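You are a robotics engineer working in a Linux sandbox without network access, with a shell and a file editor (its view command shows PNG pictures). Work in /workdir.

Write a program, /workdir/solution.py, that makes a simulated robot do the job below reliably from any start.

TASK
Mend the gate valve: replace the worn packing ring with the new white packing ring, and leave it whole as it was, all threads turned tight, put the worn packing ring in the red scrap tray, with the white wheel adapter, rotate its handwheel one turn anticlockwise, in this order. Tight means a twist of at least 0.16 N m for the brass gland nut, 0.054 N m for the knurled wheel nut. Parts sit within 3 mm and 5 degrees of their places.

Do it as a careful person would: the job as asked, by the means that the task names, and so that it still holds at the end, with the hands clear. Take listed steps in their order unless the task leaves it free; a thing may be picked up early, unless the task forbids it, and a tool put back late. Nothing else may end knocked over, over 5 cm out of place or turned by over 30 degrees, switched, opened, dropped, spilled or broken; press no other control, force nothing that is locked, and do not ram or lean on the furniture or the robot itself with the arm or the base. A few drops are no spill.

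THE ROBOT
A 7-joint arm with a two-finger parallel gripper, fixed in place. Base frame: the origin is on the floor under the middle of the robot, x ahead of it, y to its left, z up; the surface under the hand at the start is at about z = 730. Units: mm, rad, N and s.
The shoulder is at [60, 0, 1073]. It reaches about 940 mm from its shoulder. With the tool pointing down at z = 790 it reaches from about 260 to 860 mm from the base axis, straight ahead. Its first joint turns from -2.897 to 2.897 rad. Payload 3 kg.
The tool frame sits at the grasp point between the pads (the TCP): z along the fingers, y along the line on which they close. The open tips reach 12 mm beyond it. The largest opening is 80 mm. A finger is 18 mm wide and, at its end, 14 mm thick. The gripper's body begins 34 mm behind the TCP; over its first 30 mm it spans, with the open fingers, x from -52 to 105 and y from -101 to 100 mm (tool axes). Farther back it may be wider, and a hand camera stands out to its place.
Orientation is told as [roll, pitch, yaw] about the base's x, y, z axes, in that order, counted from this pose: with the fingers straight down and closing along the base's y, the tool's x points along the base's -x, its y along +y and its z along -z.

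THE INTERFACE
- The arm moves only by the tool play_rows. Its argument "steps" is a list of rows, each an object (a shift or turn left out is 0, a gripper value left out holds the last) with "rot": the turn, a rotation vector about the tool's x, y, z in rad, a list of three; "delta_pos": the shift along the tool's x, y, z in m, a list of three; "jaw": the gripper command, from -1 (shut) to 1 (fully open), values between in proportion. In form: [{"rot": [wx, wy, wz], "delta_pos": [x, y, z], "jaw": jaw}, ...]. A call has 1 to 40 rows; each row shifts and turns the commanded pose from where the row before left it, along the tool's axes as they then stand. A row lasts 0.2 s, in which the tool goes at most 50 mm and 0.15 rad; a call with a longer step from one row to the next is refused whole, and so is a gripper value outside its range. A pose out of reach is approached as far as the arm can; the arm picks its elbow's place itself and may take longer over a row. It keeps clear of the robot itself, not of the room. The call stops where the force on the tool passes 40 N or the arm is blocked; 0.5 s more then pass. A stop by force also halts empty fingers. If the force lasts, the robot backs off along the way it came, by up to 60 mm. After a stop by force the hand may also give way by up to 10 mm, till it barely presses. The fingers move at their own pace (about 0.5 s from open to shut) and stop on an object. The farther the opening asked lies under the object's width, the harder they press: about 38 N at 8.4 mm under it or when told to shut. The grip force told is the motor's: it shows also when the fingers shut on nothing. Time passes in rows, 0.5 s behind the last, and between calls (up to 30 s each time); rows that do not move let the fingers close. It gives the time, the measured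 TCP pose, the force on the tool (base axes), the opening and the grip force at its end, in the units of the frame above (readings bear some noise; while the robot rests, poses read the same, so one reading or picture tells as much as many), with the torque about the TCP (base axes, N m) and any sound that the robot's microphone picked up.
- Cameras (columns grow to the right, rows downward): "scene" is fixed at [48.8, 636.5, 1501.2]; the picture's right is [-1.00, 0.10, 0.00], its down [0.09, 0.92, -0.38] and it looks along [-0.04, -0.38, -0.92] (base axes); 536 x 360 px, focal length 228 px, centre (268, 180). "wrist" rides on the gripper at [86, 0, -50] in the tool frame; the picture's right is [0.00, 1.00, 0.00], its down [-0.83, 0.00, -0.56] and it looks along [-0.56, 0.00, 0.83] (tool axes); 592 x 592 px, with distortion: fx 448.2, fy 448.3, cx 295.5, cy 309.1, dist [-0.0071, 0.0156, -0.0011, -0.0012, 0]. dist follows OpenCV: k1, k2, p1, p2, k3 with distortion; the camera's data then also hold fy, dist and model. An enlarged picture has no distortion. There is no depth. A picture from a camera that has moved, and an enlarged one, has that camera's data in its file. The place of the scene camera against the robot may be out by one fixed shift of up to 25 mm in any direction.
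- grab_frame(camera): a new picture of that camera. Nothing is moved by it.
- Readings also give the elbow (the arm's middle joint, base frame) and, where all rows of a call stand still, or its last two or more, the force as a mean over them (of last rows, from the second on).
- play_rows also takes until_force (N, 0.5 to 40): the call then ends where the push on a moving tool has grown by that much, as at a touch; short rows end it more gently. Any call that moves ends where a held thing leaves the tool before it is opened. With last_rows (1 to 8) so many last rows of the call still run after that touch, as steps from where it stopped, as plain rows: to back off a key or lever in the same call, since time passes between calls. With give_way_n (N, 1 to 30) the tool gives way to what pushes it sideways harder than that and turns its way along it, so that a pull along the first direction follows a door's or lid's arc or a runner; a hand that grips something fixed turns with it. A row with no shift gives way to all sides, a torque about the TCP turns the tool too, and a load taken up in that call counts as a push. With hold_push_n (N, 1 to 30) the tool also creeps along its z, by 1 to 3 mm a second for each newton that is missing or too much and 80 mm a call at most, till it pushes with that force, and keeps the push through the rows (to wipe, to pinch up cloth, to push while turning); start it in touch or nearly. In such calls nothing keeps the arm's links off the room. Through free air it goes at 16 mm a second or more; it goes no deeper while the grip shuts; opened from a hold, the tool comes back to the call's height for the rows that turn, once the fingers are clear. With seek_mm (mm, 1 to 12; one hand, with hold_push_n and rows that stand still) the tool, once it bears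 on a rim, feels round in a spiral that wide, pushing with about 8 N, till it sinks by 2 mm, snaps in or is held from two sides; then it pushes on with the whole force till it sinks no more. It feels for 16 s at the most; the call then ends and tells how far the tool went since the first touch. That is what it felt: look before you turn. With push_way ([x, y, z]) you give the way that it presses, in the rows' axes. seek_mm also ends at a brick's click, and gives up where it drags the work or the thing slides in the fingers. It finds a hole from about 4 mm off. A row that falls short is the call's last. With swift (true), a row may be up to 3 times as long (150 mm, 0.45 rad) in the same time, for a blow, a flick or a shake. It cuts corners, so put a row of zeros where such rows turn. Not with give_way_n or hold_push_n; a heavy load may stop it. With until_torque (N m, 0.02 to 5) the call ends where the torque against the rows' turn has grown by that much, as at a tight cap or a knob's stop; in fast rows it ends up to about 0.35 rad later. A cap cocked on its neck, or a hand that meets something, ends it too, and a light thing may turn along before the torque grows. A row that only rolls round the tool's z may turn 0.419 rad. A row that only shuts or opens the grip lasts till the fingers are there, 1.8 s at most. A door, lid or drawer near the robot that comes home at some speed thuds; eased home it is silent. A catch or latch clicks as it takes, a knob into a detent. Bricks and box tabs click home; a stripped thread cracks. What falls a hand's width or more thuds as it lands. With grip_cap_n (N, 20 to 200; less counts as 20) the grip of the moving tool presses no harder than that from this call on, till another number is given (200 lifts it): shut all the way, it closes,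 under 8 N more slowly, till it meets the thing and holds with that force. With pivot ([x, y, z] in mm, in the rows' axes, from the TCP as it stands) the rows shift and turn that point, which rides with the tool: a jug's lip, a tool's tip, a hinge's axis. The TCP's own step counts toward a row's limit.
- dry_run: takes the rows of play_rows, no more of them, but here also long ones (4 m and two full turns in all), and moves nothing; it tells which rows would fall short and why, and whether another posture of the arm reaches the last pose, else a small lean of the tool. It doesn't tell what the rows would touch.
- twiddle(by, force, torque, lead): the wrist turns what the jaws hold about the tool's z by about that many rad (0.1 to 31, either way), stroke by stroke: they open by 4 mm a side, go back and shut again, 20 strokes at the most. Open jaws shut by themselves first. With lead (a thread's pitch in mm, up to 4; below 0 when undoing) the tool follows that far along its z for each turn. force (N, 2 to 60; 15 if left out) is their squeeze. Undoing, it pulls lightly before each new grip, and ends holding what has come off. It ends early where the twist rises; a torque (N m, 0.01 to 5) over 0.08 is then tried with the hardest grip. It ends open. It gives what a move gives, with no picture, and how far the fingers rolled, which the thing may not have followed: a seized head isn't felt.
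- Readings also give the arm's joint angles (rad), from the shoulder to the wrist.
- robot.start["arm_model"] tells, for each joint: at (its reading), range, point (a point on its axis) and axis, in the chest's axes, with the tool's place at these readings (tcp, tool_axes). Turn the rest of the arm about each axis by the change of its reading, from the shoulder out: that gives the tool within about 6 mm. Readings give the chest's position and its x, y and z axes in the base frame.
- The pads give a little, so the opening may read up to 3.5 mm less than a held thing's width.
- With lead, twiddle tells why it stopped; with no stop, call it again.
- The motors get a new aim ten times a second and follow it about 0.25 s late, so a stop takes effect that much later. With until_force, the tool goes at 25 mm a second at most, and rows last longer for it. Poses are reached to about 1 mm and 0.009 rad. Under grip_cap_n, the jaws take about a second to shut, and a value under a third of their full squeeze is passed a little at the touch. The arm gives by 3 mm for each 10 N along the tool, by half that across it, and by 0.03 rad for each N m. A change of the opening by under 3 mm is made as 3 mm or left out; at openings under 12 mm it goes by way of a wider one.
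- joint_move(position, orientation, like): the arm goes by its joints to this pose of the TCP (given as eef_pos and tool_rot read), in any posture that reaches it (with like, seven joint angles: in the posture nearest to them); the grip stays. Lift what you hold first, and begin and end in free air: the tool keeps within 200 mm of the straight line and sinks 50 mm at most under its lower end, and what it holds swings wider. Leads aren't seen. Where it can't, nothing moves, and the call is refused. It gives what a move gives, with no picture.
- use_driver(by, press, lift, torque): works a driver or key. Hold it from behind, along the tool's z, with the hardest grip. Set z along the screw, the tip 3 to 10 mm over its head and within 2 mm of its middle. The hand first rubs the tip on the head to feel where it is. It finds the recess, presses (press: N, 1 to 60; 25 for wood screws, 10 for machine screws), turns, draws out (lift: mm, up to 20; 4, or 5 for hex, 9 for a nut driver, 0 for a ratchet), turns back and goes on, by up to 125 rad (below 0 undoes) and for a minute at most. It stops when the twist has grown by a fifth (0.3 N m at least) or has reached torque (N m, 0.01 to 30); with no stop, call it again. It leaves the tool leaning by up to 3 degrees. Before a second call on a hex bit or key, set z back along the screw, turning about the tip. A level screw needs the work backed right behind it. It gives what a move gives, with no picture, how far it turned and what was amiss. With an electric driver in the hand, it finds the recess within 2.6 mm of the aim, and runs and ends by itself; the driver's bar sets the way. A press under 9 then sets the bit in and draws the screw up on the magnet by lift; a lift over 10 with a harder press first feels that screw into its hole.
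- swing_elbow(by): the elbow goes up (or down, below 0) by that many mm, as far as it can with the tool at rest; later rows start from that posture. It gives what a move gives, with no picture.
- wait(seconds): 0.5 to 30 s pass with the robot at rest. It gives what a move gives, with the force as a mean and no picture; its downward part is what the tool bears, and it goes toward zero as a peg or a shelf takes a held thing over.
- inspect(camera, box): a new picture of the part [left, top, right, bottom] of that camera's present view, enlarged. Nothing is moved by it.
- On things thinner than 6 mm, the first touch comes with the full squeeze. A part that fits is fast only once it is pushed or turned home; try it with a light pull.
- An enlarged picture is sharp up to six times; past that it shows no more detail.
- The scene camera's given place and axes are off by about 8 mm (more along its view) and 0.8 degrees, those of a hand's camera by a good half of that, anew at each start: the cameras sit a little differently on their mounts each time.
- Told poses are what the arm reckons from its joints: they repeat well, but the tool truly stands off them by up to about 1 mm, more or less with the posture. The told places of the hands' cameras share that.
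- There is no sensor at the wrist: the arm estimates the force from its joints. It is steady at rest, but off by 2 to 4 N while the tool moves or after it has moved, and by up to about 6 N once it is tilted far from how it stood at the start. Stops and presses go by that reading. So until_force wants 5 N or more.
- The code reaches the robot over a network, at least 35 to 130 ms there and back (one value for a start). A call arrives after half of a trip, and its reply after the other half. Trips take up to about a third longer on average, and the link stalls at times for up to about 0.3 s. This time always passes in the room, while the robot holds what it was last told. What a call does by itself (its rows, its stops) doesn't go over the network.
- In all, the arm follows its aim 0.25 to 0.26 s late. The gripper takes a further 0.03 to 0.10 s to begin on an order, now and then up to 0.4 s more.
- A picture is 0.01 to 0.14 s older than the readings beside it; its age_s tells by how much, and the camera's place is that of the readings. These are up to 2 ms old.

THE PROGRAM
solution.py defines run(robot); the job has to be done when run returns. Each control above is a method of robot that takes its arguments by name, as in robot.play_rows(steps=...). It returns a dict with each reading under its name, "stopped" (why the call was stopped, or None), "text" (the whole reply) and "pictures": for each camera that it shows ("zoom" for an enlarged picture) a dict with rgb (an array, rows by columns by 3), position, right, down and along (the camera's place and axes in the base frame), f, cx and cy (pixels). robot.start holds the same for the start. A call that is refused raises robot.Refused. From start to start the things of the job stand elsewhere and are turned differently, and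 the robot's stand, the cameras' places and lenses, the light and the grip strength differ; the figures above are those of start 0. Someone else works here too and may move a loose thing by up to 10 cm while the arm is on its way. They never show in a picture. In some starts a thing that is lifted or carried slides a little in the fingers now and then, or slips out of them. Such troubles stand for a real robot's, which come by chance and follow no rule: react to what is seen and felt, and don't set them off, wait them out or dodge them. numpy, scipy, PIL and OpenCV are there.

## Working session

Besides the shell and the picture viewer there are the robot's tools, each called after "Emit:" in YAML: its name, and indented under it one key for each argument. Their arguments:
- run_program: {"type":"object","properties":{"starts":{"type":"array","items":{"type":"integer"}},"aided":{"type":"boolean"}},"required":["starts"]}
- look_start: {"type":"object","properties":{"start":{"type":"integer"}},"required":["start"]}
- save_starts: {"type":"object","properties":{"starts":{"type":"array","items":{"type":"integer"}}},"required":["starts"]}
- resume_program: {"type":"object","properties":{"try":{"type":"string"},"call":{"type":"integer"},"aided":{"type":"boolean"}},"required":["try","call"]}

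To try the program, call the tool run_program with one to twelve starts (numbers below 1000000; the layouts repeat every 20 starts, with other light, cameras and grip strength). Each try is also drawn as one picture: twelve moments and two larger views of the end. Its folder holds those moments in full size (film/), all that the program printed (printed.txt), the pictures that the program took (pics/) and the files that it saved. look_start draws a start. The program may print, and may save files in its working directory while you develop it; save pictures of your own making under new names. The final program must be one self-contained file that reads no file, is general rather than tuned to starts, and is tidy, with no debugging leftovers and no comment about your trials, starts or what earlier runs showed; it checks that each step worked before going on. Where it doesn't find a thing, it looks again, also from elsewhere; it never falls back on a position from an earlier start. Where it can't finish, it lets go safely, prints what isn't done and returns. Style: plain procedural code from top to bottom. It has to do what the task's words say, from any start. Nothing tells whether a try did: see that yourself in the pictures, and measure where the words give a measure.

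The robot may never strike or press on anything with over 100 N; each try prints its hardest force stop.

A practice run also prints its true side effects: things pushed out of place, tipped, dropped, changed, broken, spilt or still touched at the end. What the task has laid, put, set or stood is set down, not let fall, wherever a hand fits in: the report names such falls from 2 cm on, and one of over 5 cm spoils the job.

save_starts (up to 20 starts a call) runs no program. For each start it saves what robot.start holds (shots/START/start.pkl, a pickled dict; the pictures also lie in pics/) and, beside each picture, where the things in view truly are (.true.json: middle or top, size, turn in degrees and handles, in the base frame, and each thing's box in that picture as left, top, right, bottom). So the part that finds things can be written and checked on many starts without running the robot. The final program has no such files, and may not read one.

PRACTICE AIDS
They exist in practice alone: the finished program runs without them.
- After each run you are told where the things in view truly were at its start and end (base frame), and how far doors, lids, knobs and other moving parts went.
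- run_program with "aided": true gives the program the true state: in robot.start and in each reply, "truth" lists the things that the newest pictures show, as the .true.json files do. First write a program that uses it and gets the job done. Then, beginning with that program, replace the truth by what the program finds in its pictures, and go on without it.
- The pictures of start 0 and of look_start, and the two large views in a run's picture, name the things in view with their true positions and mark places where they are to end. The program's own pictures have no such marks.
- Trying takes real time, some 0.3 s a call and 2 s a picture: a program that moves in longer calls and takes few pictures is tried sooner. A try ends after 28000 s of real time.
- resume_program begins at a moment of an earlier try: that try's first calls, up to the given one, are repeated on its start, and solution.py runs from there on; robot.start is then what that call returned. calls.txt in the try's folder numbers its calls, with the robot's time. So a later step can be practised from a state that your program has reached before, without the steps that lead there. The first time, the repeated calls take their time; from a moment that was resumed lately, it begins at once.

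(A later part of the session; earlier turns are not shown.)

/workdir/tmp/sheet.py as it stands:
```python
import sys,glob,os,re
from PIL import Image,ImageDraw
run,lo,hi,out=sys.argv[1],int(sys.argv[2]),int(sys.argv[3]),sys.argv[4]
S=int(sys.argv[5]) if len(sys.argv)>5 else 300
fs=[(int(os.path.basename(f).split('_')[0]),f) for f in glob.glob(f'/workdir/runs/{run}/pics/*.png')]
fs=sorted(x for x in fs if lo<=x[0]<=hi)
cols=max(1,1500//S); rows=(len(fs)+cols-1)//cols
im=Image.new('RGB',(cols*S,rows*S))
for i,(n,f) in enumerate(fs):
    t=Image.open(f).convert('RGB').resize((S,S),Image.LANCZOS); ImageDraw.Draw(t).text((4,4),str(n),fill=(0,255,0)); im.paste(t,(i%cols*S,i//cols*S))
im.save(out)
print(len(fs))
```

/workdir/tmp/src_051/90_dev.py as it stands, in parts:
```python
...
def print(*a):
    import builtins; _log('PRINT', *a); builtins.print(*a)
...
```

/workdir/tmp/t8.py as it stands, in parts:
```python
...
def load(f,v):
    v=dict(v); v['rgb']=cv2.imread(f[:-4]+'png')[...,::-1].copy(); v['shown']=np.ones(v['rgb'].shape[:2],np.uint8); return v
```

Emit:
run_program:
  starts: [92,93,94,95,96,97,98,99,100,101,102,103]
  aided: false

```text
start 92: the program ran to its end; ended at 1050 s after 712 calls; force stops 0; side effects: none; picture: runs/051_start92/film.png
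truly, at the start (base frame, mm): white packing ring middle [116.0, 753.0, 748.0], turned -45.0 degrees; brass gland nut middle [293.0, 548.0, 824.0], turned -45.0 degrees; red practice handwheel middle [293.0, 548.0, 855.0], turned -45.0 degrees; knurled wheel nut middle [293.0, 548.0, 866.0], turned -45.0 degrees; red scrap tray top [356.0, 655.0, 734.0], turned 52.0 degrees; white wheel adapter middle [474.0, 516.0, 760.0], turned 101.0 degrees; brass valve stem middle [293.0, 548.0, 839.0], turned to -0.0 degrees (shut 0.0, open 1440.0)
truly, at the end (base frame, mm): red practice handwheel middle [293.0, 548.0, 855.0], turned -45.0 degrees; knurled wheel nut middle [293.0, 548.0, 866.0], turned 1.0 degrees; worn packing ring middle [377.0, 664.0, 738.0], turned 165.0 degrees; red scrap tray top [356.0, 655.0, 734.0], turned 52.0 degrees; white wheel adapter middle [474.0, 517.0, 760.0], turned 101.0 degrees; red scrap tray middle [356.0, 655.0, 743.0], turned 52.0 degrees; leaflet middle [478.0, 840.0, 863.0], turned -54.0 degrees
truly, parts that move: brass valve stem turns from 0 (shut) to 1440 (open) degrees: -0 at the start, -0 to 360.4 on the way, 360.4 at the end; blue kit box inner wall turns from 90 (shut) to 0 (open) degrees: 0 at the start, 0 to 0 on the way, 0 at the end; blue kit box wall top turns from 90 (shut) to 0 (open) degrees: 0 at the start, 0 to 0 on the way, 0 at the end
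The job is done.

start 93: the program ran to its end; ended at 1040 s after 709 calls; force stops 0; side effects: none; picture: runs/051_start93/film.png
truly, at the start (base frame, mm): white packing ring middle [258.0, 612.0, 748.0], turned -45.0 degrees; brass gland nut middle [435.0, 407.0, 824.0], turned -45.0 degrees; red practice handwheel middle [435.0, 407.0, 855.0], turned -45.0 degrees; knurled wheel nut middle [435.0, 407.0, 866.0], turned -45.0 degrees; red scrap tray top [461.0, 558.0, 734.0], turned 88.0 degrees; white wheel adapter middle [638.0, 347.0, 760.0], turned -142.0 degrees
truly, at the end (base frame, mm): red practice handwheel middle [435.0, 407.0, 855.0], turned -45.0 degrees; white wheel adapter middle [639.0, 347.0, 760.0], turned -141.0 degrees; leaflet middle [654.0, 656.0, 863.0], turned -43.0 degrees; red scrap tray middle [461.0, 558.0, 743.0], turned 88.0 degrees; yellow ring carton middle [866.0, 4.0, 739.0], turned 35.0 degrees
truly, parts that move: brass valve stem turns from 0 (shut) to 1440 (open) degrees: -0 at the start, -0 to 360.3 on the way, 360.3 at the end; blue kit box inner wall turns from 90 (shut) to 0 (open) degrees: 0 at the start, 0 to 0 on the way, 0 at the end; blue kit box wall top turns from 90 (shut) to 0 (open) degrees: 0 at the start, 0 to 0 on the way, 0 at the end; blue kit box right front ear turns from 90 (shut) to 0 (open) degrees: 0 at the start, 0 to 0 on the way, 0 at the end; blue kit box front wall turns from 90 (shut) to 0 (open) degrees: -0 at the start, -0 to -0 on the way, -0 at the end
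The job is done.

start 94: the program ran to its end; ended at 1018 s after 739 calls; force stops 0; side effects: none; picture: runs/051_start94/film.png
truly, at the start (base frame, mm): white packing ring middle [187.0, 612.0, 748.0], turned -45.0 degrees; red practice handwheel middle [364.0, 407.0, 855.0], turned -45.0 degrees; knurled wheel nut middle [364.0, 407.0, 866.0], turned -45.0 degrees; red scrap tray top [342.0, 583.0, 734.0], turned -127.0 degrees; white wheel adapter middle [613.0, 257.0, 760.0], turned 145.0 degrees
truly, at the end (base frame, mm): red practice handwheel middle [364.0, 407.0, 855.0], turned -46.0 degrees; knurled wheel nut middle [364.0, 407.0, 866.0], turned 169.0 degrees; worn packing ring middle [341.0, 582.0, 738.0], turned 87.0 degrees; red scrap tray top [342.0, 583.0, 734.0], turned -127.0 degrees; white wheel adapter middle [613.0, 258.0, 760.0], turned 145.0 degrees; yellow ring carton middle [795.0, 4.0, 739.0], turned 35.0 degrees; blue kit box inner wall middle [881.0, -54.0, 731.0], turned to 0.0 degrees (shut 90.0, open 0.0)
truly, parts that move: brass valve stem turns from 0 (shut) to 1440 (open) degrees: -0 at the start, -0 to 358.7 on the way, 358.7 at the end; blue kit box inner wall turns from 90 (shut) to 0 (open) degrees: 0 at the start, 0 to 0 on the way, 0 at the end
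Trouble with 'take the gland nut off': the gland nut slipped out of the fingers.
The job is done.

start 95: the program ran to its end; ended at 1008 s after 721 calls; force stops 0; side effects: none; picture: runs/051_start95/film.png
truly, at the start (base frame, mm): white packing ring middle [152.0, 718.0, 748.0], turned -45.0 degrees; brass gland nut middle [329.0, 513.0, 824.0], turned -45.0 degrees; red practice handwheel middle [329.0, 513.0, 855.0], turned -45.0 degrees; knurled wheel nut middle [329.0, 513.0, 866.0], turned -45.0 degrees; red scrap tray top [370.0, 684.0, 734.0], turned -89.0 degrees; white wheel adapter middle [660.0, 367.0, 760.0], turned 160.0 degrees
truly, at the end (base frame, mm): red practice handwheel middle [329.0, 513.0, 855.0], turned -46.0 degrees; knurled wheel nut middle [329.0, 513.0, 866.0], turned -22.0 degrees; red scrap tray top [370.0, 684.0, 734.0], turned -89.0 degrees; white wheel adapter middle [659.0, 368.0, 760.0], turned 160.0 degrees; yellow ring carton middle [760.0, 110.0, 739.0], turned 35.0 degrees; blue kit box inner wall middle [846.0, 52.0, 731.0], turned to 0.0 degrees (shut 90.0, open 0.0); blue kit box wall top middle [862.0, 36.0, 731.0], turned to 0.0 degrees (shut 90.0, open 0.0); blue kit box front wall middle [878.0, 20.0, 731.0], turned to -0.0 degrees (shut 90.0, open 0.0)
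truly, parts that move: brass valve stem turns from 0 (shut) to 1440 (open) degrees: -0 at the start, -0 to 358.6 on the way, 358.6 at the end; blue kit box inner wall turns from 90 (shut) to 0 (open) degrees: 0 at the start, 0 to 0 on the way, 0 at the end; blue kit box wall top turns from 90 (shut) to 0 (open) degrees: 0 at the start, 0 to 0 on the way, 0 at the end; blue kit box left front ear turns from 90 (shut) to 0 (open) degrees: 0 at the start, 0 to 0 on the way, 0 at the end; blue kit box front wall turns from 90 (shut) to 0 (open) degrees: -0 at the start, -0 to -0 on the way, -0 at the end; blue kit box right front ear turns from 90 (shut) to 0 (open) degrees: 0 at the start, 0 to 0 on the way, 0 at the end
The job is done.

start 96: the program ran to its end; ended at 1064 s after 734 calls; force stops 0; side effects: none; picture: runs/051_start96/film.png
truly, at the start (base frame, mm): white packing ring middle [81.0, 718.0, 748.0], turned -45.0 degrees; brass gland nut middle [258.0, 513.0, 824.0], turned -45.0 degrees; red practice handwheel middle [258.0, 513.0, 855.0], turned -45.0 degrees; knurled wheel nut middle [258.0, 513.0, 866.0], turned -45.0 degrees; red scrap tray top [208.0, 806.0, 734.0], turned 68.0 degrees; white wheel adapter middle [329.0, 587.0, 760.0], turned -75.0 degrees
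truly, at the end (base frame, mm): brass gland nut middle [258.0, 513.0, 824.0], turned 143.0 degrees; worn packing ring middle [215.0, 784.0, 738.0], turned 46.0 degrees; red scrap tray top [209.0, 805.0, 734.0], turned 68.0 degrees; white wheel adapter middle [329.0, 587.0, 760.0], turned -75.0 degrees; leaflet middle [581.0, 691.0, 863.0], turned -48.0 degrees; red scrap tray middle [209.0, 805.0, 743.0], turned 68.0 degrees
truly, parts that move: brass valve stem turns from 0 (shut) to 1440 (open) degrees: -0 at the start, -0 to 360.7 on the way, 360.7 at the end; blue kit box inner wall turns from 90 (shut) to 0 (open) degrees: 0 at the start, 0 to 0 on the way, 0 at the end; blue kit box wall top turns from 90 (shut) to 0 (open) degrees: 0 at the start, 0 to 0 on the way, 0 at the end
The job is done.

start 97: the program ran to its end; ended at 1080 s after 696 calls; force stops 0; side effects: none; picture: runs/051_start97/film.png
truly, at the start (base frame, mm): red practice handwheel middle [329.0, 371.0, 855.0], turned -45.0 degrees; knurled wheel nut middle [329.0, 371.0, 866.0], turned -45.0 degrees; red scrap tray top [376.0, 513.0, 734.0], turned -147.0 degrees; white wheel adapter middle [752.0, 231.0, 760.0], turned -163.0 degrees
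truly, at the end (base frame, mm): brass gland nut middle [329.0, 371.0, 824.0], turned 9.0 degrees; red practice handwheel middle [520.0, 473.0, 735.0], turned -76.0 degrees; red scrap tray top [376.0, 513.0, 734.0], turned -147.0 degrees; white wheel adapter middle [752.0, 231.0, 760.0], turned -163.0 degrees
truly, parts that move: brass valve stem turns from 0 (shut) to 1440 (open) degrees: -0 at the start, -0 to 0.4 on the way, 0.4 at the end; blue kit box inner wall turns from 90 (shut) to 0 (open) degrees: 0 at the start, 0 to 0 on the way, 0 at the end; blue kit box wall top turns from 90 (shut) to 0 (open) degrees: 0 at the start, 0 to 0 on the way, 0 at the end; blue kit box left front ear turns from 90 (shut) to 0 (open) degrees: 0 at the start, 0 to 0 on the way, 0 at the end; blue kit box front wall turns from 90 (shut) to 0 (open) degrees: -0 at the start, -0 to -0 on the way, -0 at the end; blue kit box right front ear turns from 90 (shut) to 0 (open) degrees: 0 at the start, 0 to 0 on the way, 0 at the end
Trouble with 'put the handwheel on': the handwheel is nowhere to be seen.
Trouble with 'put the handwheel on': the handwheel is nowhere to be seen.
Trouble with 'put the handwheel on': the handwheel is nowhere to be seen.
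Not done: put the handwheel on; put the wheel nut on; put the worn packing ring in the scrap tray; turn the handwheel; put the wheel adapter back.

start 98: the program ran to its end; ended at 996 s after 703 calls; force stops 0; side effects: none; picture: runs/051_start98/film.png
truly, at the start (base frame, mm): white packing ring middle [46.0, 682.0, 748.0], turned -45.0 degrees; brass gland nut middle [223.0, 477.0, 824.0], turned -45.0 degrees; red practice handwheel middle [223.0, 477.0, 855.0], turned -45.0 degrees; knurled wheel nut middle [223.0, 477.0, 866.0], turned -45.0 degrees; red scrap tray top [262.0, 613.0, 734.0], turned 20.0 degrees; white wheel adapter middle [387.0, 505.0, 760.0], turned 88.0 degrees; brass valve stem middle [223.0, 477.0, 839.0], turned to -0.0 degrees (shut 0.0, open 1440.0); red scrap tray middle [262.0, 613.0, 743.0], turned 20.0 degrees
truly, at the end (base frame, mm): red practice handwheel middle [223.0, 477.0, 855.0], turned -45.0 degrees; knurled wheel nut middle [223.0, 477.0, 866.0], turned -16.0 degrees; worn packing ring middle [262.0, 612.0, 738.0], turned 170.0 degrees; red scrap tray top [262.0, 613.0, 734.0], turned 20.0 degrees; white wheel adapter middle [387.0, 505.0, 760.0], turned 88.0 degrees; leaflet middle [466.0, 710.0, 863.0], turned -50.0 degrees; red scrap tray middle [262.0, 613.0, 743.0], turned 20.0 degrees
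truly, parts that move: brass valve stem turns from 0 (shut) to 1440 (open) degrees: -0 at the start, -0 to 359.9 on the way, 359.9 at the end; blue kit box inner wall turns from 90 (shut) to 0 (open) degrees: 0 at the start, 0 to 0 on the way, 0 at the end
The job is done.

start 99: the program ran to its end; ended at 1042 s after 731 calls; force stops 1, the hardest at 40 N; side effects: none; picture: runs/051_start99/film.png
truly, at the start (base frame, mm): white packing ring middle [187.0, 612.0, 748.0], turned -45.0 degrees; brass gland nut middle [364.0, 407.0, 824.0], turned -45.0 degrees; red practice handwheel middle [364.0, 407.0, 855.0], turned -45.0 degrees; knurled wheel nut middle [364.0, 407.0, 866.0], turned -45.0 degrees; red scrap tray top [423.0, 552.0, 734.0], turned -62.0 degrees; white wheel adapter middle [513.0, 419.0, 760.0], turned 135.0 degrees
truly, at the end (base frame, mm): brass gland nut middle [364.0, 407.0, 824.0], turned 168.0 degrees; red practice handwheel middle [364.0, 407.0, 855.0], turned -46.0 degrees; knurled wheel nut middle [364.0, 407.0, 866.0], turned -180.0 degrees; red scrap tray top [423.0, 552.0, 734.0], turned -62.0 degrees; white wheel adapter middle [512.0, 421.0, 760.0], turned 135.0 degrees; red scrap tray middle [423.0, 552.0, 743.0], turned -62.0 degrees; leaflet middle [553.0, 751.0, 863.0], turned -47.0 degrees
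truly, parts that move: brass valve stem turns from 0 (shut) to 1440 (open) degrees: -0 at the start, -0 to 358.7 on the way, 358.7 at the end; blue kit box inner wall turns from 90 (shut) to 0 (open) degrees: 0 at the start, 0 to 0 on the way, 0 at the end
The job is done.

start 100: the program ran to its end; ended at 1020 s after 730 calls; force stops 1, the hardest at 40 N; side effects: none; picture: runs/051_start100/film.png
truly, at the start (base frame, mm): white packing ring middle [187.0, 612.0, 748.0], turned -45.0 degrees; red practice handwheel middle [364.0, 407.0, 855.0], turned -45.0 degrees; knurled wheel nut middle [364.0, 407.0, 866.0], turned -45.0 degrees; red scrap tray top [324.0, 624.0, 734.0], turned 4.0 degrees; white wheel adapter middle [579.0, 438.0, 760.0], turned 123.0 degrees
truly, at the end (base frame, mm): red practice handwheel middle [364.0, 407.0, 855.0], turned -45.0 degrees; knurled wheel nut middle [364.0, 407.0, 866.0], turned -177.0 degrees; worn packing ring middle [324.0, 622.0, 738.0], turned -45.0 degrees; red scrap tray top [324.0, 624.0, 734.0], turned 4.0 degrees; white wheel adapter middle [578.0, 439.0, 760.0], turned 124.0 degrees; leaflet middle [579.0, 699.0, 863.0], turned -52.0 degrees; red scrap tray middle [324.0, 624.0, 743.0], turned 4.0 degrees
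truly, parts that move: brass valve stem turns from 0 (shut) to 1440 (open) degrees: -0 at the start, -0 to 360.2 on the way, 360.2 at the end; blue kit box inner wall turns from 90 (shut) to 0 (open) degrees: 0 at the start, 0 to 0 on the way, 0 at the end
The job is done.

start 101: the program ran to its end; ended at 1134 s after 774 calls; force stops 0; side effects: none; picture: runs/051_start101/film.png
truly, at the start (base frame, mm): white packing ring middle [465.0, 350.0, 748.0], turned -90.0 degrees; brass gland nut middle [445.0, 80.0, 824.0], turned -90.0 degrees; red practice handwheel middle [445.0, 80.0, 855.0], turned -90.0 degrees; knurled wheel nut middle [445.0, 80.0, 866.0], turned -90.0 degrees; red scrap tray top [576.0, 210.0, 734.0], turned 145.0 degrees; white wheel adapter middle [545.0, 11.0, 760.0], turned 108.0 degrees; red scrap tray middle [576.0, 210.0, 743.0], turned 145.0 degrees
truly, at the end (base frame, mm): brass gland nut middle [445.0, 80.0, 824.0], turned 146.0 degrees; red practice handwheel middle [445.0, 80.0, 855.0], turned -91.0 degrees; knurled wheel nut middle [445.0, 80.0, 866.0], turned -44.0 degrees; white wheel adapter middle [545.0, 9.0, 760.0], turned 108.0 degrees; leaflet middle [787.0, 172.0, 863.0], turned -98.0 degrees
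truly, parts that move: brass valve stem turns from 0 (shut) to 1440 (open) degrees: -0 at the start, -0 to 359.3 on the way, 359.3 at the end; blue kit box inner wall turns from 90 (shut) to 0 (open) degrees: 0 at the start, 0 to 0 on the way, 0 at the end; blue kit box wall top turns from 90 (shut) to 0 (open) degrees: 0 at the start, 0 to 0 on the way, 0 at the end; blue kit box front wall turns from 90 (shut) to 0 (open) degrees: -0 at the start, -0 to -0 on the way, -0 at the end; blue kit box right front ear turns from 90 (shut) to 0 (open) degrees: 0 at the start, 0 to 0 on the way, 0 at the end
Trouble with 'take the handwheel off': the handwheel slipped out of the fingers.
The job is done.

start 102: the program ran to its end; ended at 2521 s after 1514 calls; force stops 0; side effects: none; picture: runs/051_start102/film.png
truly, at the start (base frame, mm): brass gland nut middle [364.0, 548.0, 824.0], turned -45.0 degrees; red practice handwheel middle [364.0, 548.0, 855.0], turned -45.0 degrees; knurled wheel nut middle [364.0, 548.0, 866.0], turned -45.0 degrees; red scrap tray top [155.0, 586.0, 734.0], turned 147.0 degrees; white wheel adapter middle [597.0, 516.0, 760.0], turned 27.0 degrees; brass valve stem middle [364.0, 548.0, 839.0], turned to -0.0 degrees (shut 0.0, open 1440.0); red scrap tray middle [155.0, 586.0, 743.0], turned 147.0 degrees
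truly, at the end (base frame, mm): red practice handwheel middle [364.0, 548.0, 855.0], turned -46.0 degrees; red scrap tray top [155.0, 586.0, 734.0], turned 147.0 degrees; white wheel adapter middle [542.0, 489.0, 758.0], turned -121.0 degrees; red scrap tray middle [155.0, 586.0, 743.0], turned 147.0 degrees
truly, parts that move: brass valve stem turns from 0 (shut) to 1440 (open) degrees: -0 at the start, -0 to 359.7 on the way, 359.7 at the end; blue kit box inner wall turns from 90 (shut) to 0 (open) degrees: 0 at the start, 0 to 0 on the way, 0 at the end; blue kit box wall top turns from 90 (shut) to 0 (open) degrees: 0 at the start, 0 to 0 on the way, 0 at the end; blue kit box front wall turns from 90 (shut) to 0 (open) degrees: -0 at the start, -0 to -0 on the way, -0 at the end; blue kit box right front ear turns from 90 (shut) to 0 (open) degrees: 0 at the start, 0 to 0 on the way, 0 at the end; blue kit box left front ear turns from 90 (shut) to 0 (open) degrees: 0 at the start, 0 to 0 on the way, 0 at the end
Trouble with 'turn the handwheel': the wheel adapter slipped out of the fingers.
Trouble with 'put the wheel adapter back': the wheel adapter does not stay where it is seen.
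Trouble with 'put the wheel adapter back': the wheel adapter does not stay where it is seen.
Trouble with 'put the wheel adapter back': the wheel adapter does not stay where it is seen.
Trouble with 'put the wheel adapter back': the wheel adapter does not stay where it is seen.
Trouble with 'put the wheel adapter back': the wheel adapter is nowhere to be seen.
Trouble with 'put the wheel adapter back': the wheel adapter is nowhere to be seen.
Not done: put the wheel adapter back.

start 103: the program ran to its end; ended at 1089 s after 792 calls; force stops 0; side effects: none; picture: runs/051_start103/film.png
truly, at the start (base frame, mm): white packing ring middle [465.0, 250.0, 748.0], turned -90.0 degrees; brass gland nut middle [445.0, -20.0, 824.0], turned -90.0 degrees; red practice handwheel middle [445.0, -20.0, 855.0], turned -90.0 degrees; knurled wheel nut middle [445.0, -20.0, 866.0], turned -90.0 degrees; red scrap tray top [617.0, 47.0, 734.0], turned 130.0 degrees; white wheel adapter middle [583.0, -197.0, 760.0], turned -97.0 degrees
truly, at the end (base frame, mm): brass gland nut middle [445.0, -20.0, 824.0], turned 116.0 degrees; red practice handwheel middle [445.0, -20.0, 855.0], turned -91.0 degrees; red scrap tray top [617.0, 47.0, 734.0], turned 130.0 degrees; white wheel adapter middle [584.0, -196.0, 760.0], turned -97.0 degrees; leaflet middle [816.0, -53.0, 863.0], turned -90.0 degrees; red scrap tray middle [617.0, 47.0, 743.0], turned 130.0 degrees
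truly, parts that move: brass valve stem turns from 0 (shut) to 1440 (open) degrees: -0 at the start, -0 to 358.9 on the way, 358.9 at the end; blue kit box inner wall turns from 90 (shut) to 0 (open) degrees: 0 at the start, 0 to 0 on the way, 0 at the end
Trouble with 'put the new packing ring on': the new packing ring slipped out of the fingers.
Trouble with 'put the worn packing ring in the scrap tray': the worn packing ring slipped out of the fingers.
Trouble with 'turn the handwheel': the wheel adapter slipped out of the fingers.
The job is done.
```

```bash
cd /workdir; awk '$2>640' runs/051_start97/calls.txt | awk '{printf "%s:%s:%s ", $1,int($2),substr($4,1,2)} END{print ""}' | cut -c1-2500; ls runs/051_start97/pics | grep png | sort -n | tr '\n' ' ' | cut -c1-2500
```

```text
471:646:tw 472:647:pl 473:648:pl 474:649:pl 475:652:pl 476:652:in 477:654:pl 478:655:pl 479:655:in 480:658:pl 481:658:in 482:659:pl 483:661:pl 484:662:pl 485:663:pl 486:663:in 487:664:in 488:665:in 489:669:in 490:675:pl 491:675:in 492:675:in 493:677:in 494:680:in 495:682:in 496:687:pl 497:687:in 498:688:in 499:689:in 500:692:in 501:697:pl 502:697:in 503:697:in 504:699:in 505:701:in 506:706:pl 507:706:in 508:707:in 509:710:in 510:714:pl 511:714:in 512:717:pl 513:717:in 514:722:pl 515:722:in 516:727:pl 517:727:in 518:731:pl 519:731:in 520:738:pl 521:738:in 522:740:pl 523:741:in 524:744:pl 525:744:in 526:744:in 527:746:in 528:749:in 529:754:pl 530:754:in 531:754:in 532:755:in 533:758:in 534:763:pl 535:764:in 536:764:in 537:768:pl 538:768:in 539:772:pl 540:772:in 541:776:pl 542:776:in 543:782:pl 544:782:in 545:786:pl 546:786:in 547:793:pl 548:793:in 549:795:pl 550:795:in 551:799:pl 552:800:pl 553:800:in 554:802:pl 555:803:pl 556:803:in 557:803:in 558:805:in 559:808:in 560:813:pl 561:813:in 562:813:in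 563:815:in 564:817:in 565:820:in 566:824:pl 567:824:in 568:825:in 569:826:in 570:829:in 571:833:pl 572:833:in 573:833:in 574:835:in 575:837:in 576:841:pl 577:841:in 578:842:in 579:847:pl 580:847:in 581:848:in 582:849:in 583:854:pl 584:854:in 585:857:pl 586:857:in 587:862:pl 588:862:in 589:867:pl 590:867:in 591:871:pl 592:871:in 593:878:pl 594:878:in 595:880:pl 596:880:in 597:884:pl 598:884:in 599:884:in 600:886:in 601:889:in 602:892:pl 603:892:in 604:893:in 605:894:in 606:897:in 607:902:pl 608:902:in 609:902:in 610:906:pl 611:906:in 612:910:pl 613:910:in 614:914:pl 615:915:in 616:920:pl 617:920:in 618:923:pl 619:924:in 620:931:pl 621:931:in 622:933:pl 623:933:in 624:938:pl 625:939:pl 626:939:in 627:940:pl 628:942:pl 629:942:in 630:942:in 631:944:in 632:947:in 633:952:pl 634:952:in 635:953:in 636:954:in 637:957:in 638:960:in 639:962:in 640:967:pl 641:967:in 642:968:in 643:970:in 644:973:in 645:977:pl 646:977:in 647:977:in 648:979:in 649:981:in 650:985:pl 651:985:in 652:986:in 653:989:in 654:993:pl 655:993:in 656:997:pl 657:997:in 658:1002:pl 659:1002:in 660:1007:pl 661:1007:in 662:1011:pl 663:1011:in 664:1017:pl 665:1017:in 666:1019:pl 667:1019:in 668:1022:pl 669:1022:in 670:1023:in 671:1025:in 672:1028:in 673:1031:in 674:1035:pl 675:1035:in 676:1036:in 677:1037:in 678:1040:in 679:1043:in 680:1048:pl 681:1048:in 682:1049:in 683:1053:pl 684:1053:in 685:1057:pl 686:1057:in 687:1062:pl 688:1062:in 689:1067:pl 690:1067:in 691:1071:pl 692:1071:in 693:1077:pl 694:1078:in
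000_scene.png 000_wrist.png 002_wrist.png 004_wrist.png 005_zoom.png 008_zoom.png 010_zoom.png 013_zoom.png 015_zoom.png 018_zoom.png 020_zoom.png 023_zoom.png 025_zoom.png 028_zoom.png 030_zoom.png 032_zoom.png 035_zoom.png 037_wrist.png 040_wrist.png 041_zoom.png 042_zoom.png 043_zoom.png 045_zoom.png 046_zoom.png 047_zoom.png 049_zoom.png 051_wrist.png 052_zoom.png 056_wrist.png 057_zoom.png 059_zoom.png 132_zoom.png 137_wrist.png 142_zoom.png 152_zoom.png 169_zoom.png 173_wrist.png 180_zoom.png 194_zoom.png 278_zoom.png 282_wrist.png 288_zoom.png 302_zoom.png 318_zoom.png 319_zoom.png 323_wrist.png 330_zoom.png 344_zoom.png 359_zoom.png 364_wrist.png 370_zoom.png 384_zoom.png 386_zoom.png 409_zoom.png 422_zoom.png 425_zoom.png 427_zoom.png 442_zoom.png 455_zoom.png 458_zoom.png 460_zoom.png 479_zoom.png 493_zoom.png 511_zoom.png 526_zoom.png 529_zoom.png 531_zoom.png 536_zoom.png 537_zoom.png 538_zoom.png 539_zoom.png 541_zoom.png 542_zoom.png 543_zoom.png 544_zoom.png 545_zoom.png 548_zoom.png 549_zoom.png 550_zoom.png 551_zoom.png 553_zoom.png 554_zoom.png 555_zoom.png 556_zoom.png 558_zoom.png 559_zoom.png 560_zoom.png 562_zoom.png 564_zoom.png 566_zoom.png 569_zoom.png 571_zoom.png 573_zoom.png 575_zoom.png 577_zoom.png 578_zoom.png 579_zoom.png 580_zoom.png 582_zoom.png 583_zoom.png 584_zoom.png 585_zoom.png 587_zoom.png 588_zoom.png 591_zoom.png 593_zoom.png 595_zoom.png 597_zoom.png 599_zoom.png 601_zoom.png 603_zoom.png 606_zoom.png 609_zoom.png 610_zoom.png 611_zoom.png 612_zoom.png 615_zoom.png 616_zoom.png 617_zoom.png 618_zoom.png 619_zoom.png 621_zoom.png 622_zoom.png 623_zoom.png 624_zoom.png 626_zoom.png 627_zoom.png 628_zoom.png 629_zoom.png 631_zoom.png 632_zoom.png 634_zoom.png 635_zoom.png 636_zoom.png 638_zoom.png 641_zoom.png 643_zoom.png 645_zoom.png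 647_zoom.png 649_zoom.png 651_zoom.png 653_zoom.png 654_zoom.png 655_zoom.png 656_zoom.png 658_zoom.png 659_zoom.png 660_zoom.png 661_zoom.png 663_zoom.png 664_zoom.png 667_zoom.png 669_zoom.png 671_zoom.png 673_zoom.png 675_zoom.png 677_zoom.png 679_zoom.png 682_zoom.png 685_zoom.png 686_zoom.png 687_zoom.png 688_zoom.png 691_zoom.png 692_zoom.png 693_zoom.png 694_zoom.png 695_zoom.png 696_zoom.png 698_zoom.png 699_zoom.png 700_zoom.png 701_zoom.png 703_zoom.png 704_zoom.png 705_zoom.png 706_zoom.png 708_zoom.png 709_zoom.png 710_zoom.png 712_zoom.png 714_zoom.png 716_zoom.png 719_zoom.png 721_zoom.png 723_zoom.png 725_zoom.png 727_zoom.png 728_zoom.png 729_zoom.png 730_zoom.png 731_
```

View /workdir/runs/051_start97/film.png

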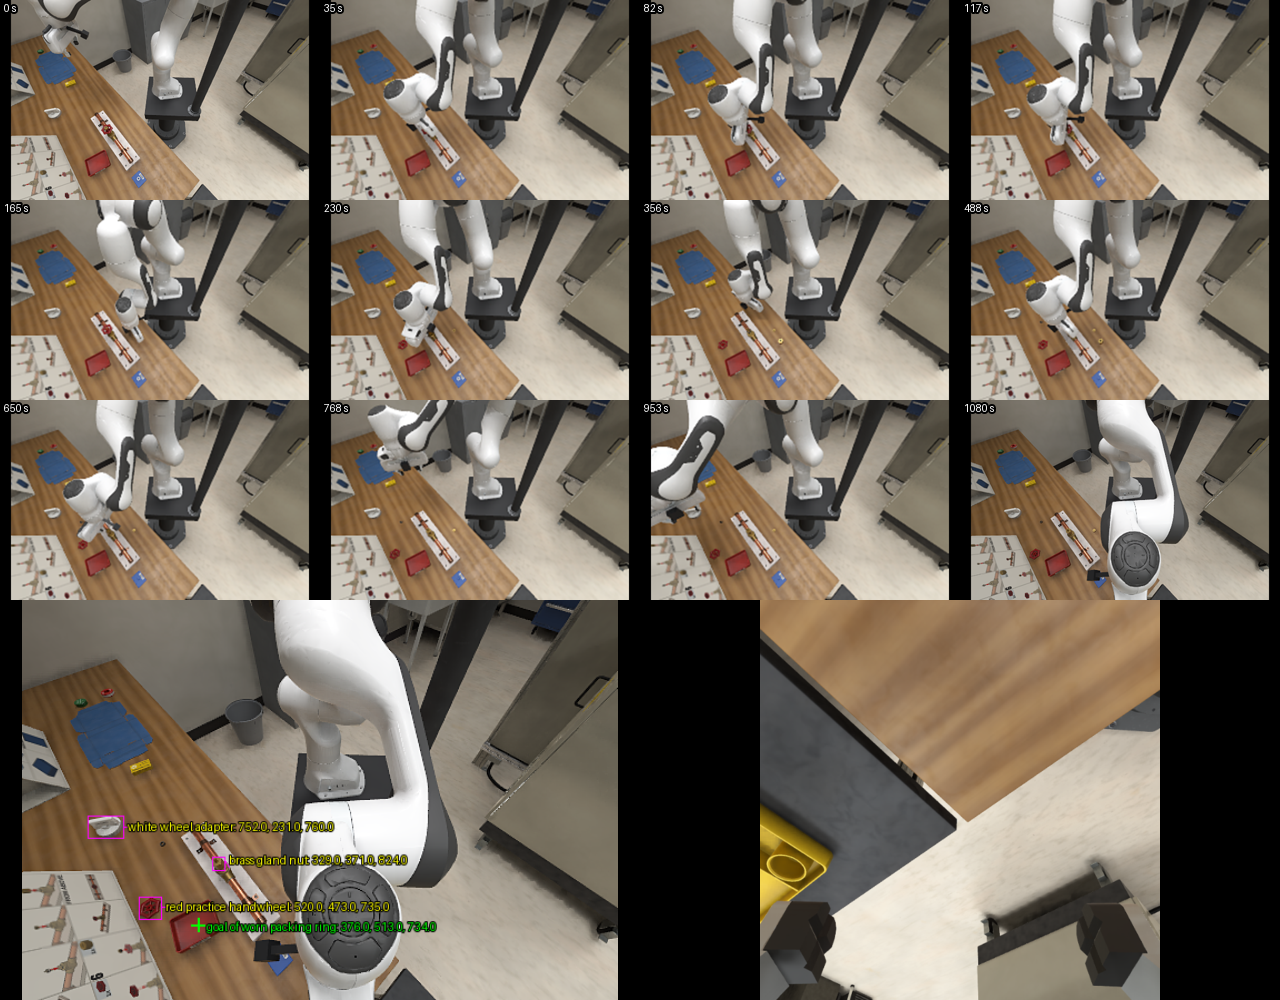

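View /workdir/runs/051_start102/film.png

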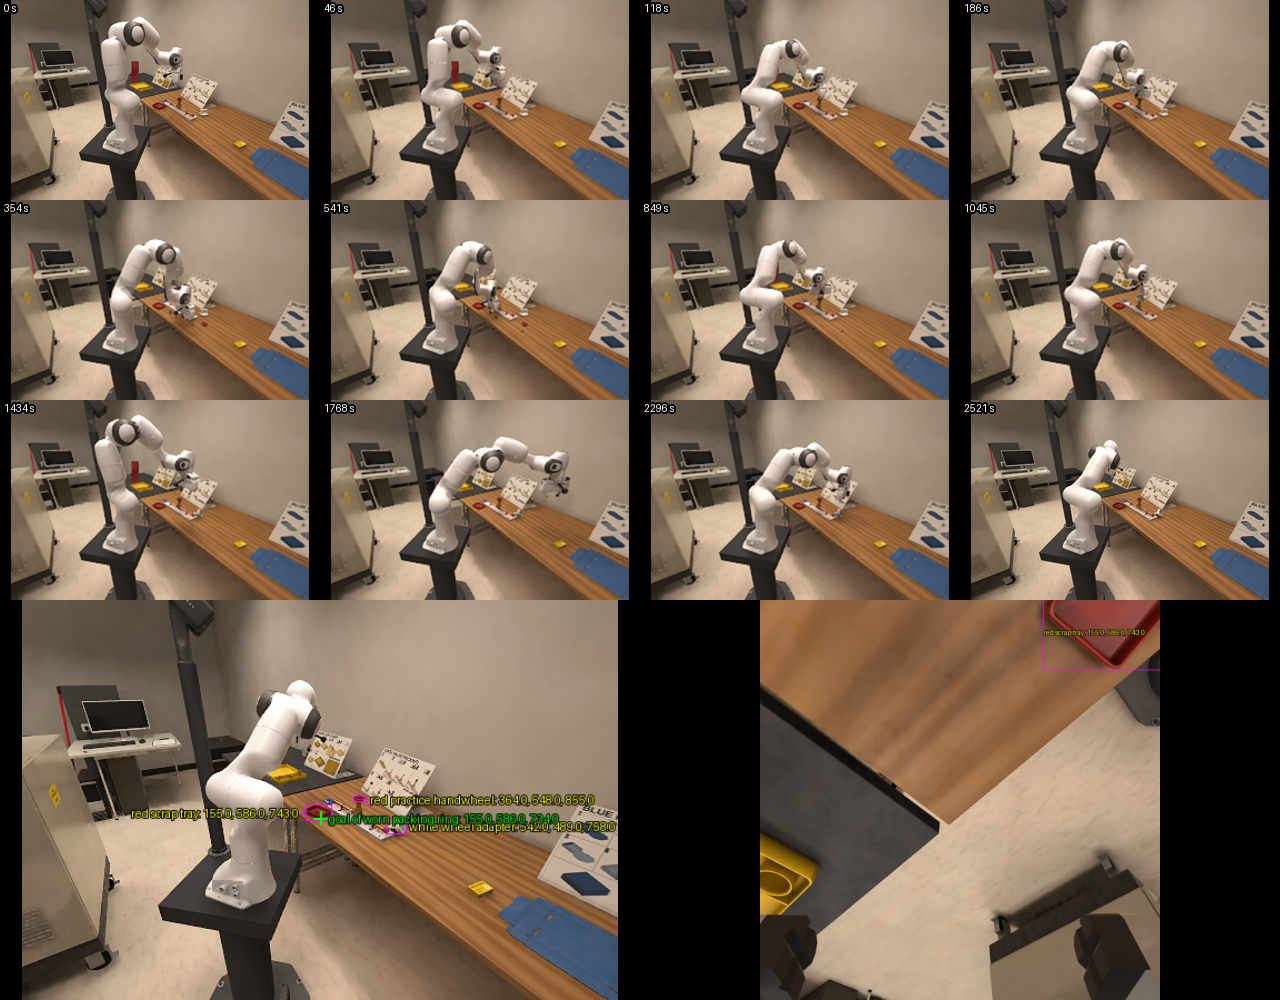

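```bash
cd /workdir && python3 tmp/sheet.py 051_start97 529 562 tmp/s97.png 250; cat runs/051_start97/pics/180_zoom.json; ls runs/051_start102/pics | grep png | sort -n | awk -F_ '$1>730 && $1<960{printf "%s ", $1}'; python3 tmp/sheet.py 051_start102 740 850 tmp/s102.png 214
```

```text
23
{"position": [431.2, 361.6, 825.6], "right": [-0.7016, 0.7126, -0.0015], "down": [0.5911, 0.5831, 0.5574], "along": [0.398, 0.3901, -0.8303], "f": 545.5, "cx": 301.9, "cy": 246.9, "age_s": 0.053}734 740 789 791 794 795 796 797 798 799 800 801 802 803 804 805 806 807 808 811 812 813 814 815 816 817 818 819 820 822 823 824 825 827 828 829 830 832 833 834 835 836 837 838 839 841 842 843 845 846 847 848 850 852 854 855 856 857 858 859 860 861 862 863 864 865 867 868 870 871 873 875 877 878 879 880 881 882 883 884 885 886 887 888 890 891 892 893 895 897 899 900 901 902 903 904 905 906 908 909 910 911 913 914 915 916 918 920 922 923 924 925 926 927 928 929 930 931 932 933 935 936 937 938 940 941 942 943 944 946 947 948 949 950 952 953 954 955 957 958 959 52
```

View /workdir/tmp/s97.png

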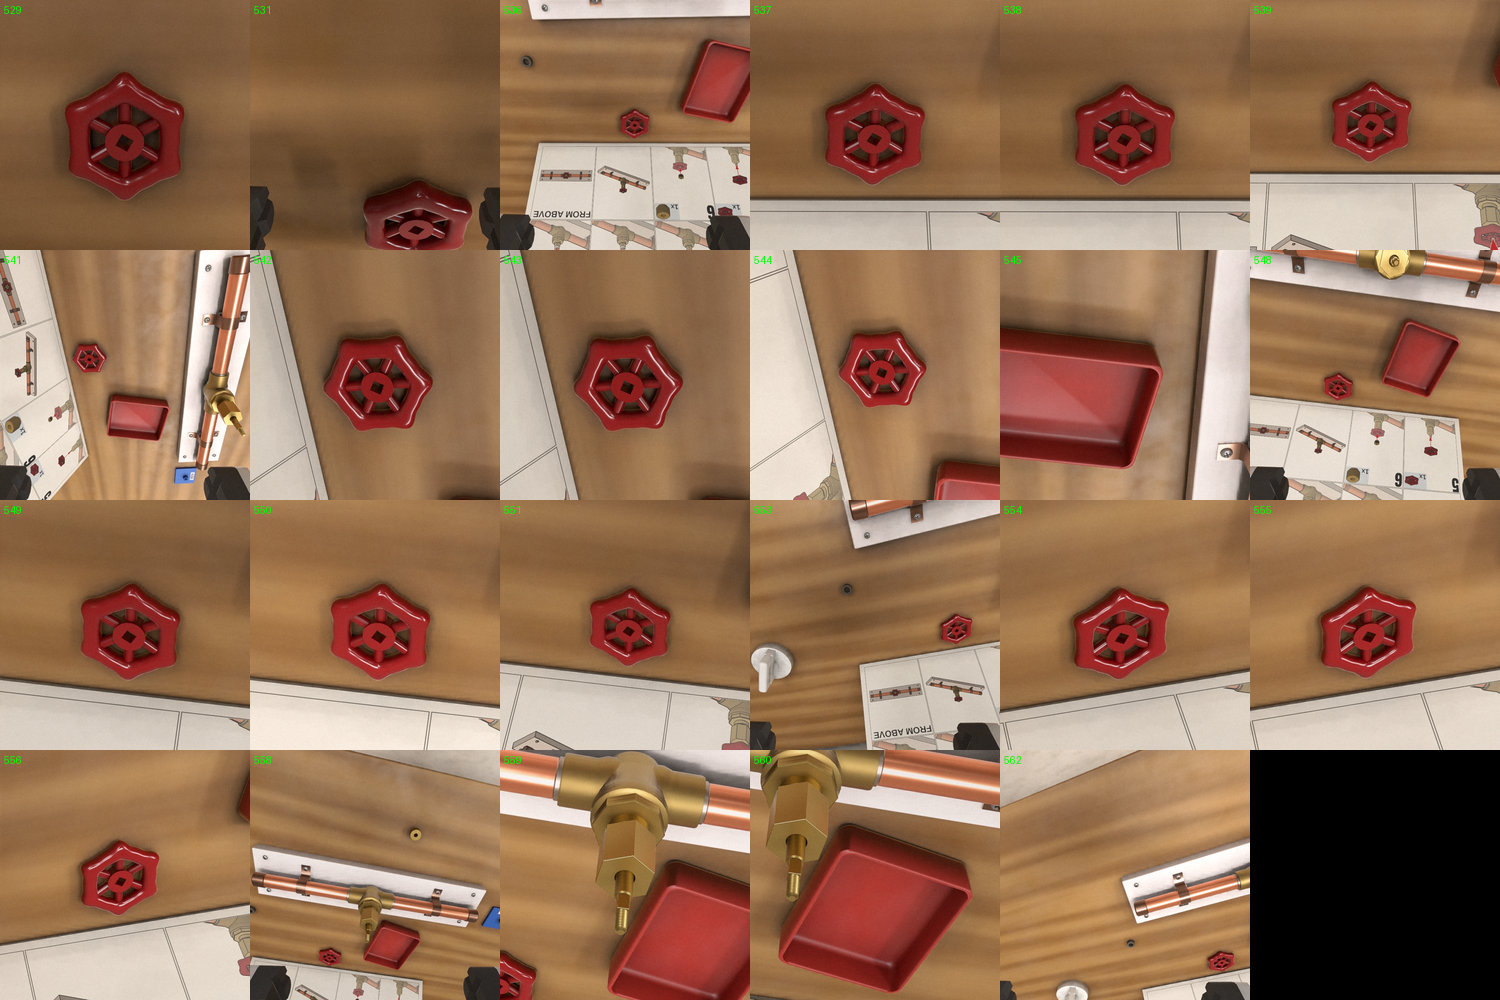

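View /workdir/tmp/s102.png

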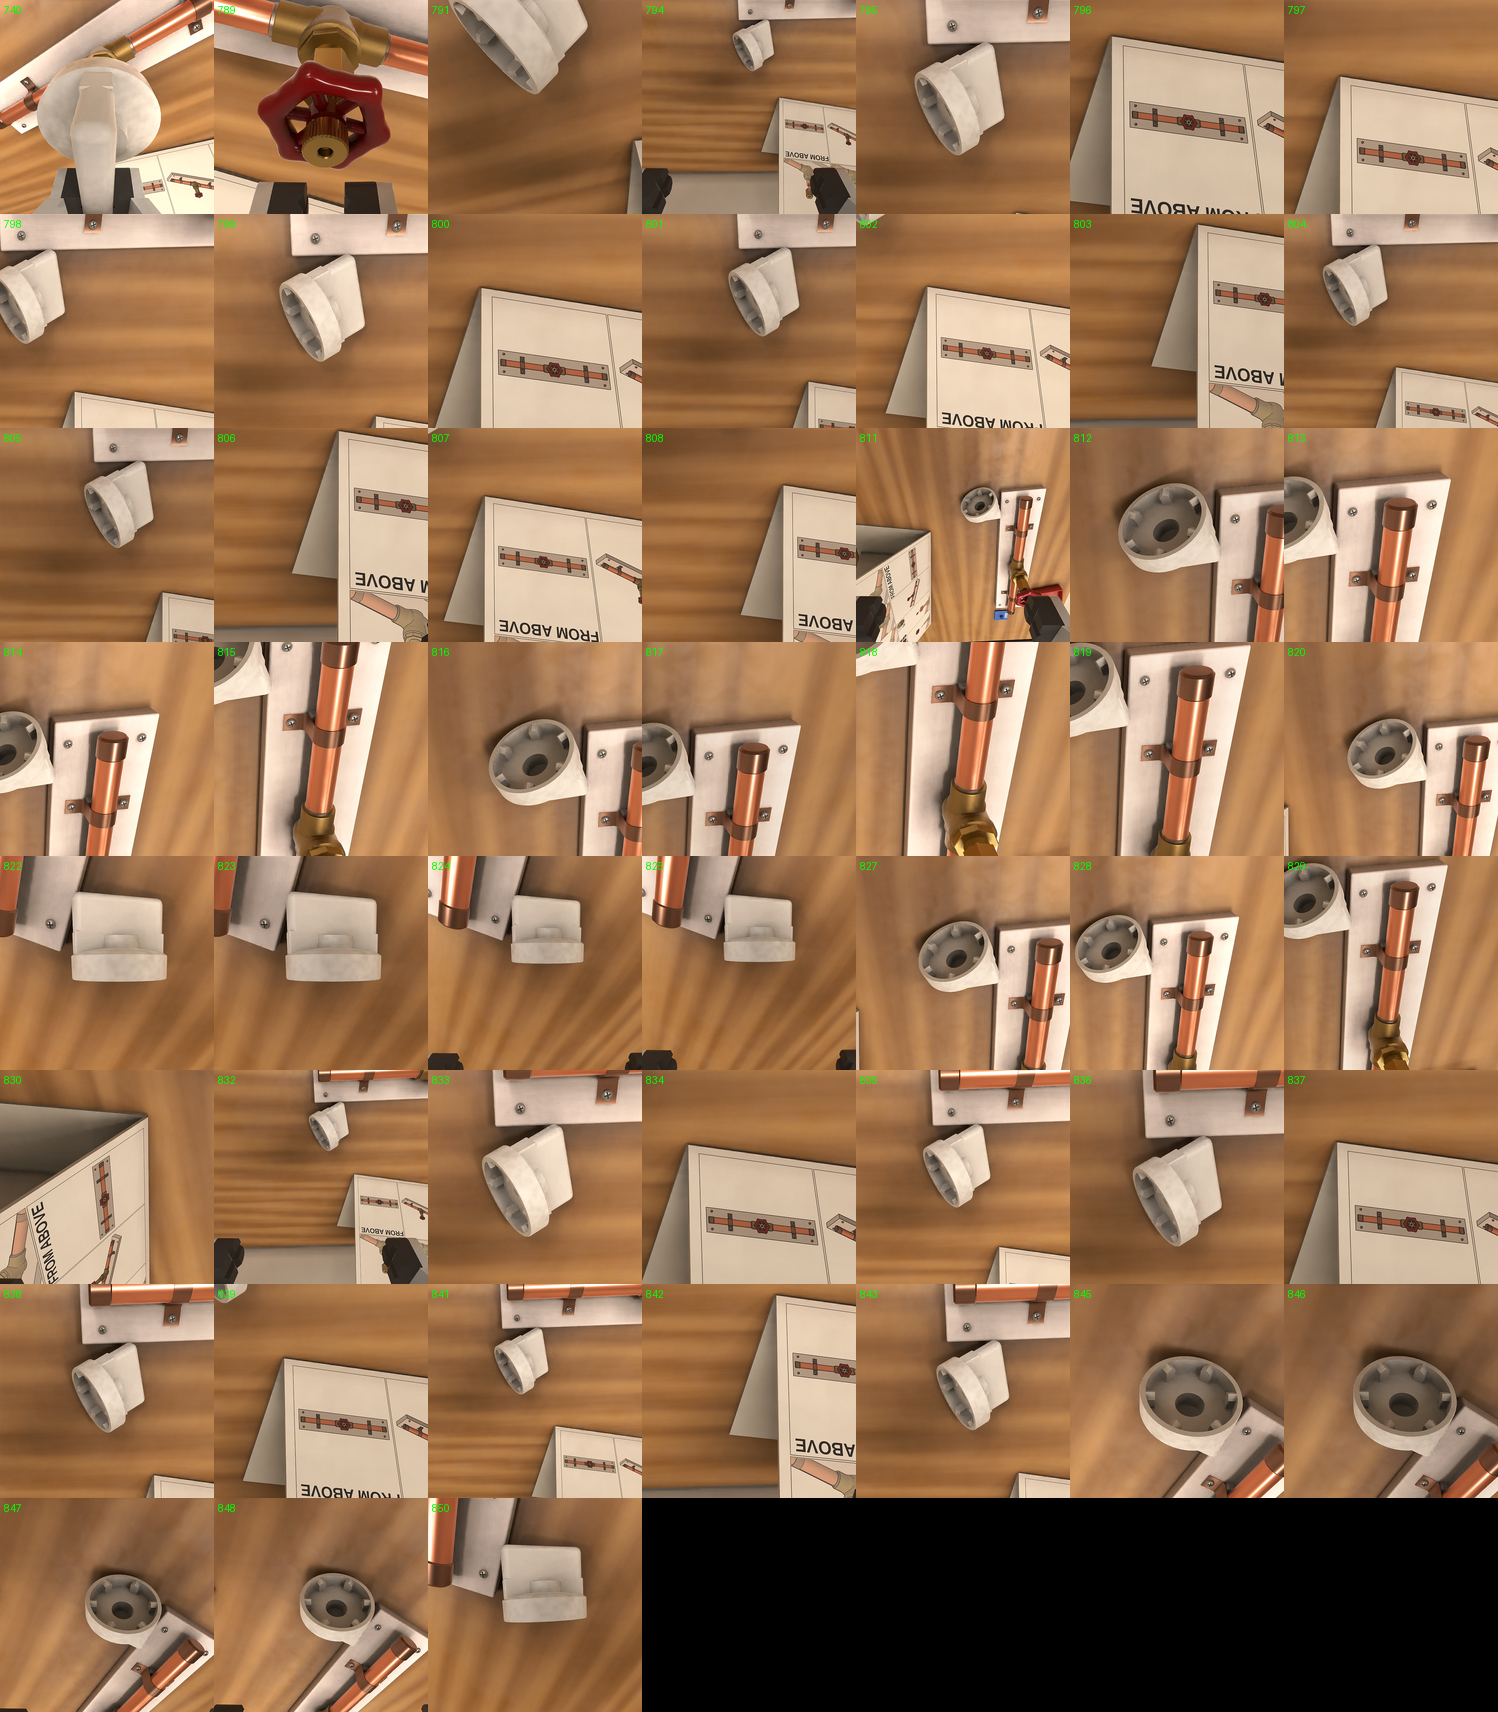

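```bash
cd /workdir && python3 - <<'E'
import json,glob
for f in sorted(glob.glob('shots/*/pics/*.true.json')+glob.glob('shots/*/*.true.json'))[:40]:
    t=json.load(open(f))
    t=t if isinstance(t,list) else t.get('things',t)
    for x in t:
        if 'leaflet' in x['name']: print(f,x); break
E
cat tmp/t8.py | head -60
```

```text
shots/14/pics/000_scene.true.json {'name': 'leaflet', 'centre': [554.0, 704.0, 863.0], 'size': [420.0, 193.0, 265.0], 'yaw': -40.0, 'tilt': 0, 'foot_top_z': [730.0, 995.0], 'box': [123, 64, 287, 245]}
shots/14/pics/000_wrist.true.json {'name': 'leaflet', 'centre': [554.0, 704.0, 863.0], 'size': [420.0, 193.0, 265.0], 'yaw': -40.0, 'tilt': 0, 'foot_top_z': [730.0, 995.0], 'box': [374, 222, 605, 618]}
shots/18/pics/000_scene.true.json {'name': 'leaflet', 'centre': [466.0, 710.0, 863.0], 'size': [420.0, 193.0, 265.0], 'yaw': -50.0, 'tilt': 0, 'foot_top_z': [730.0, 995.0], 'box': [196, 223, 431, 360]}
shots/18/pics/000_wrist.true.json {'name': 'leaflet', 'centre': [466.0, 710.0, 863.0], 'size': [420.0, 193.0, 265.0], 'yaw': -50.0, 'tilt': 0, 'foot_top_z': [730.0, 995.0], 'box': [268, 258, 605, 618]}
shots/3/pics/000_scene.true.json {'name': 'leaflet', 'centre': [816.0, -53.0, 863.0], 'size': [420.0, 193.0, 265.0], 'yaw': -90.0, 'tilt': 0, 'foot_top_z': [730.0, 995.0], 'box': [234, 147, 337, 261]}
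shots/3/pics/000_wrist.true.json {'name': 'leaflet', 'centre': [816.0, -53.0, 863.0], 'size': [420.0, 193.0, 265.0], 'yaw': -90.0, 'tilt': 0, 'foot_top_z': [730.0, 995.0], 'box': [153, 371, 592, 618]}
exec(open('/workdir/tmp/dat.py').read())
def views(s,key,tilt_,n,minscale=0):
    L=[]
    for m in matches(s):
        v=m[1]; t=[x for x in v['truth'] if key in x['name'] and 'centre' in x and x['tilt']==tilt_]
        if t and not v['held']:
            c=np.array(t[0]['centre'],float); p=project(v,c)
            if (p>70).all() and (p<520).all() and v['f']/np.linalg.norm(c-v['at'])>minscale: L.append((v['f']/np.linalg.norm(c-v['at']),v['call'],v,c,t[0]))
    L.sort(key=lambda e:-e[0]); return L[:n]
def wide_views(run):
    M=matches(run); d=M[0][1]['dir']; out=[]
    for f in sorted(glob.glob(d+'/pics/*zoom.json')):
        j=json.load(open(f))
        if j['f']>1150 or j['position'][2]<1030: continue
        k=int(f.split('/')[-1].split('_')[0])
        c=[m[1] for m in M if abs(np.array(j['along'])-m[1]['told_axes'][:,2]).sum()<.003 and np.linalg.norm(j['position']-m[1]['at'])<9]
        if not c: continue
        b=min(c,key=lambda v:abs(k-1.05*v['call']))
        out.append((f,dict(b,f=j['f'],centre=np.array([j['cx'],j['cy']]))))
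    return out
def load(f,v):
    v=dict(v); v['rgb']=cv2.imread(f[:-4]+'png')[...,::-1].copy(); v['shown']=np.ones(v['rgb'].shape[:2],np.uint8); return v
```

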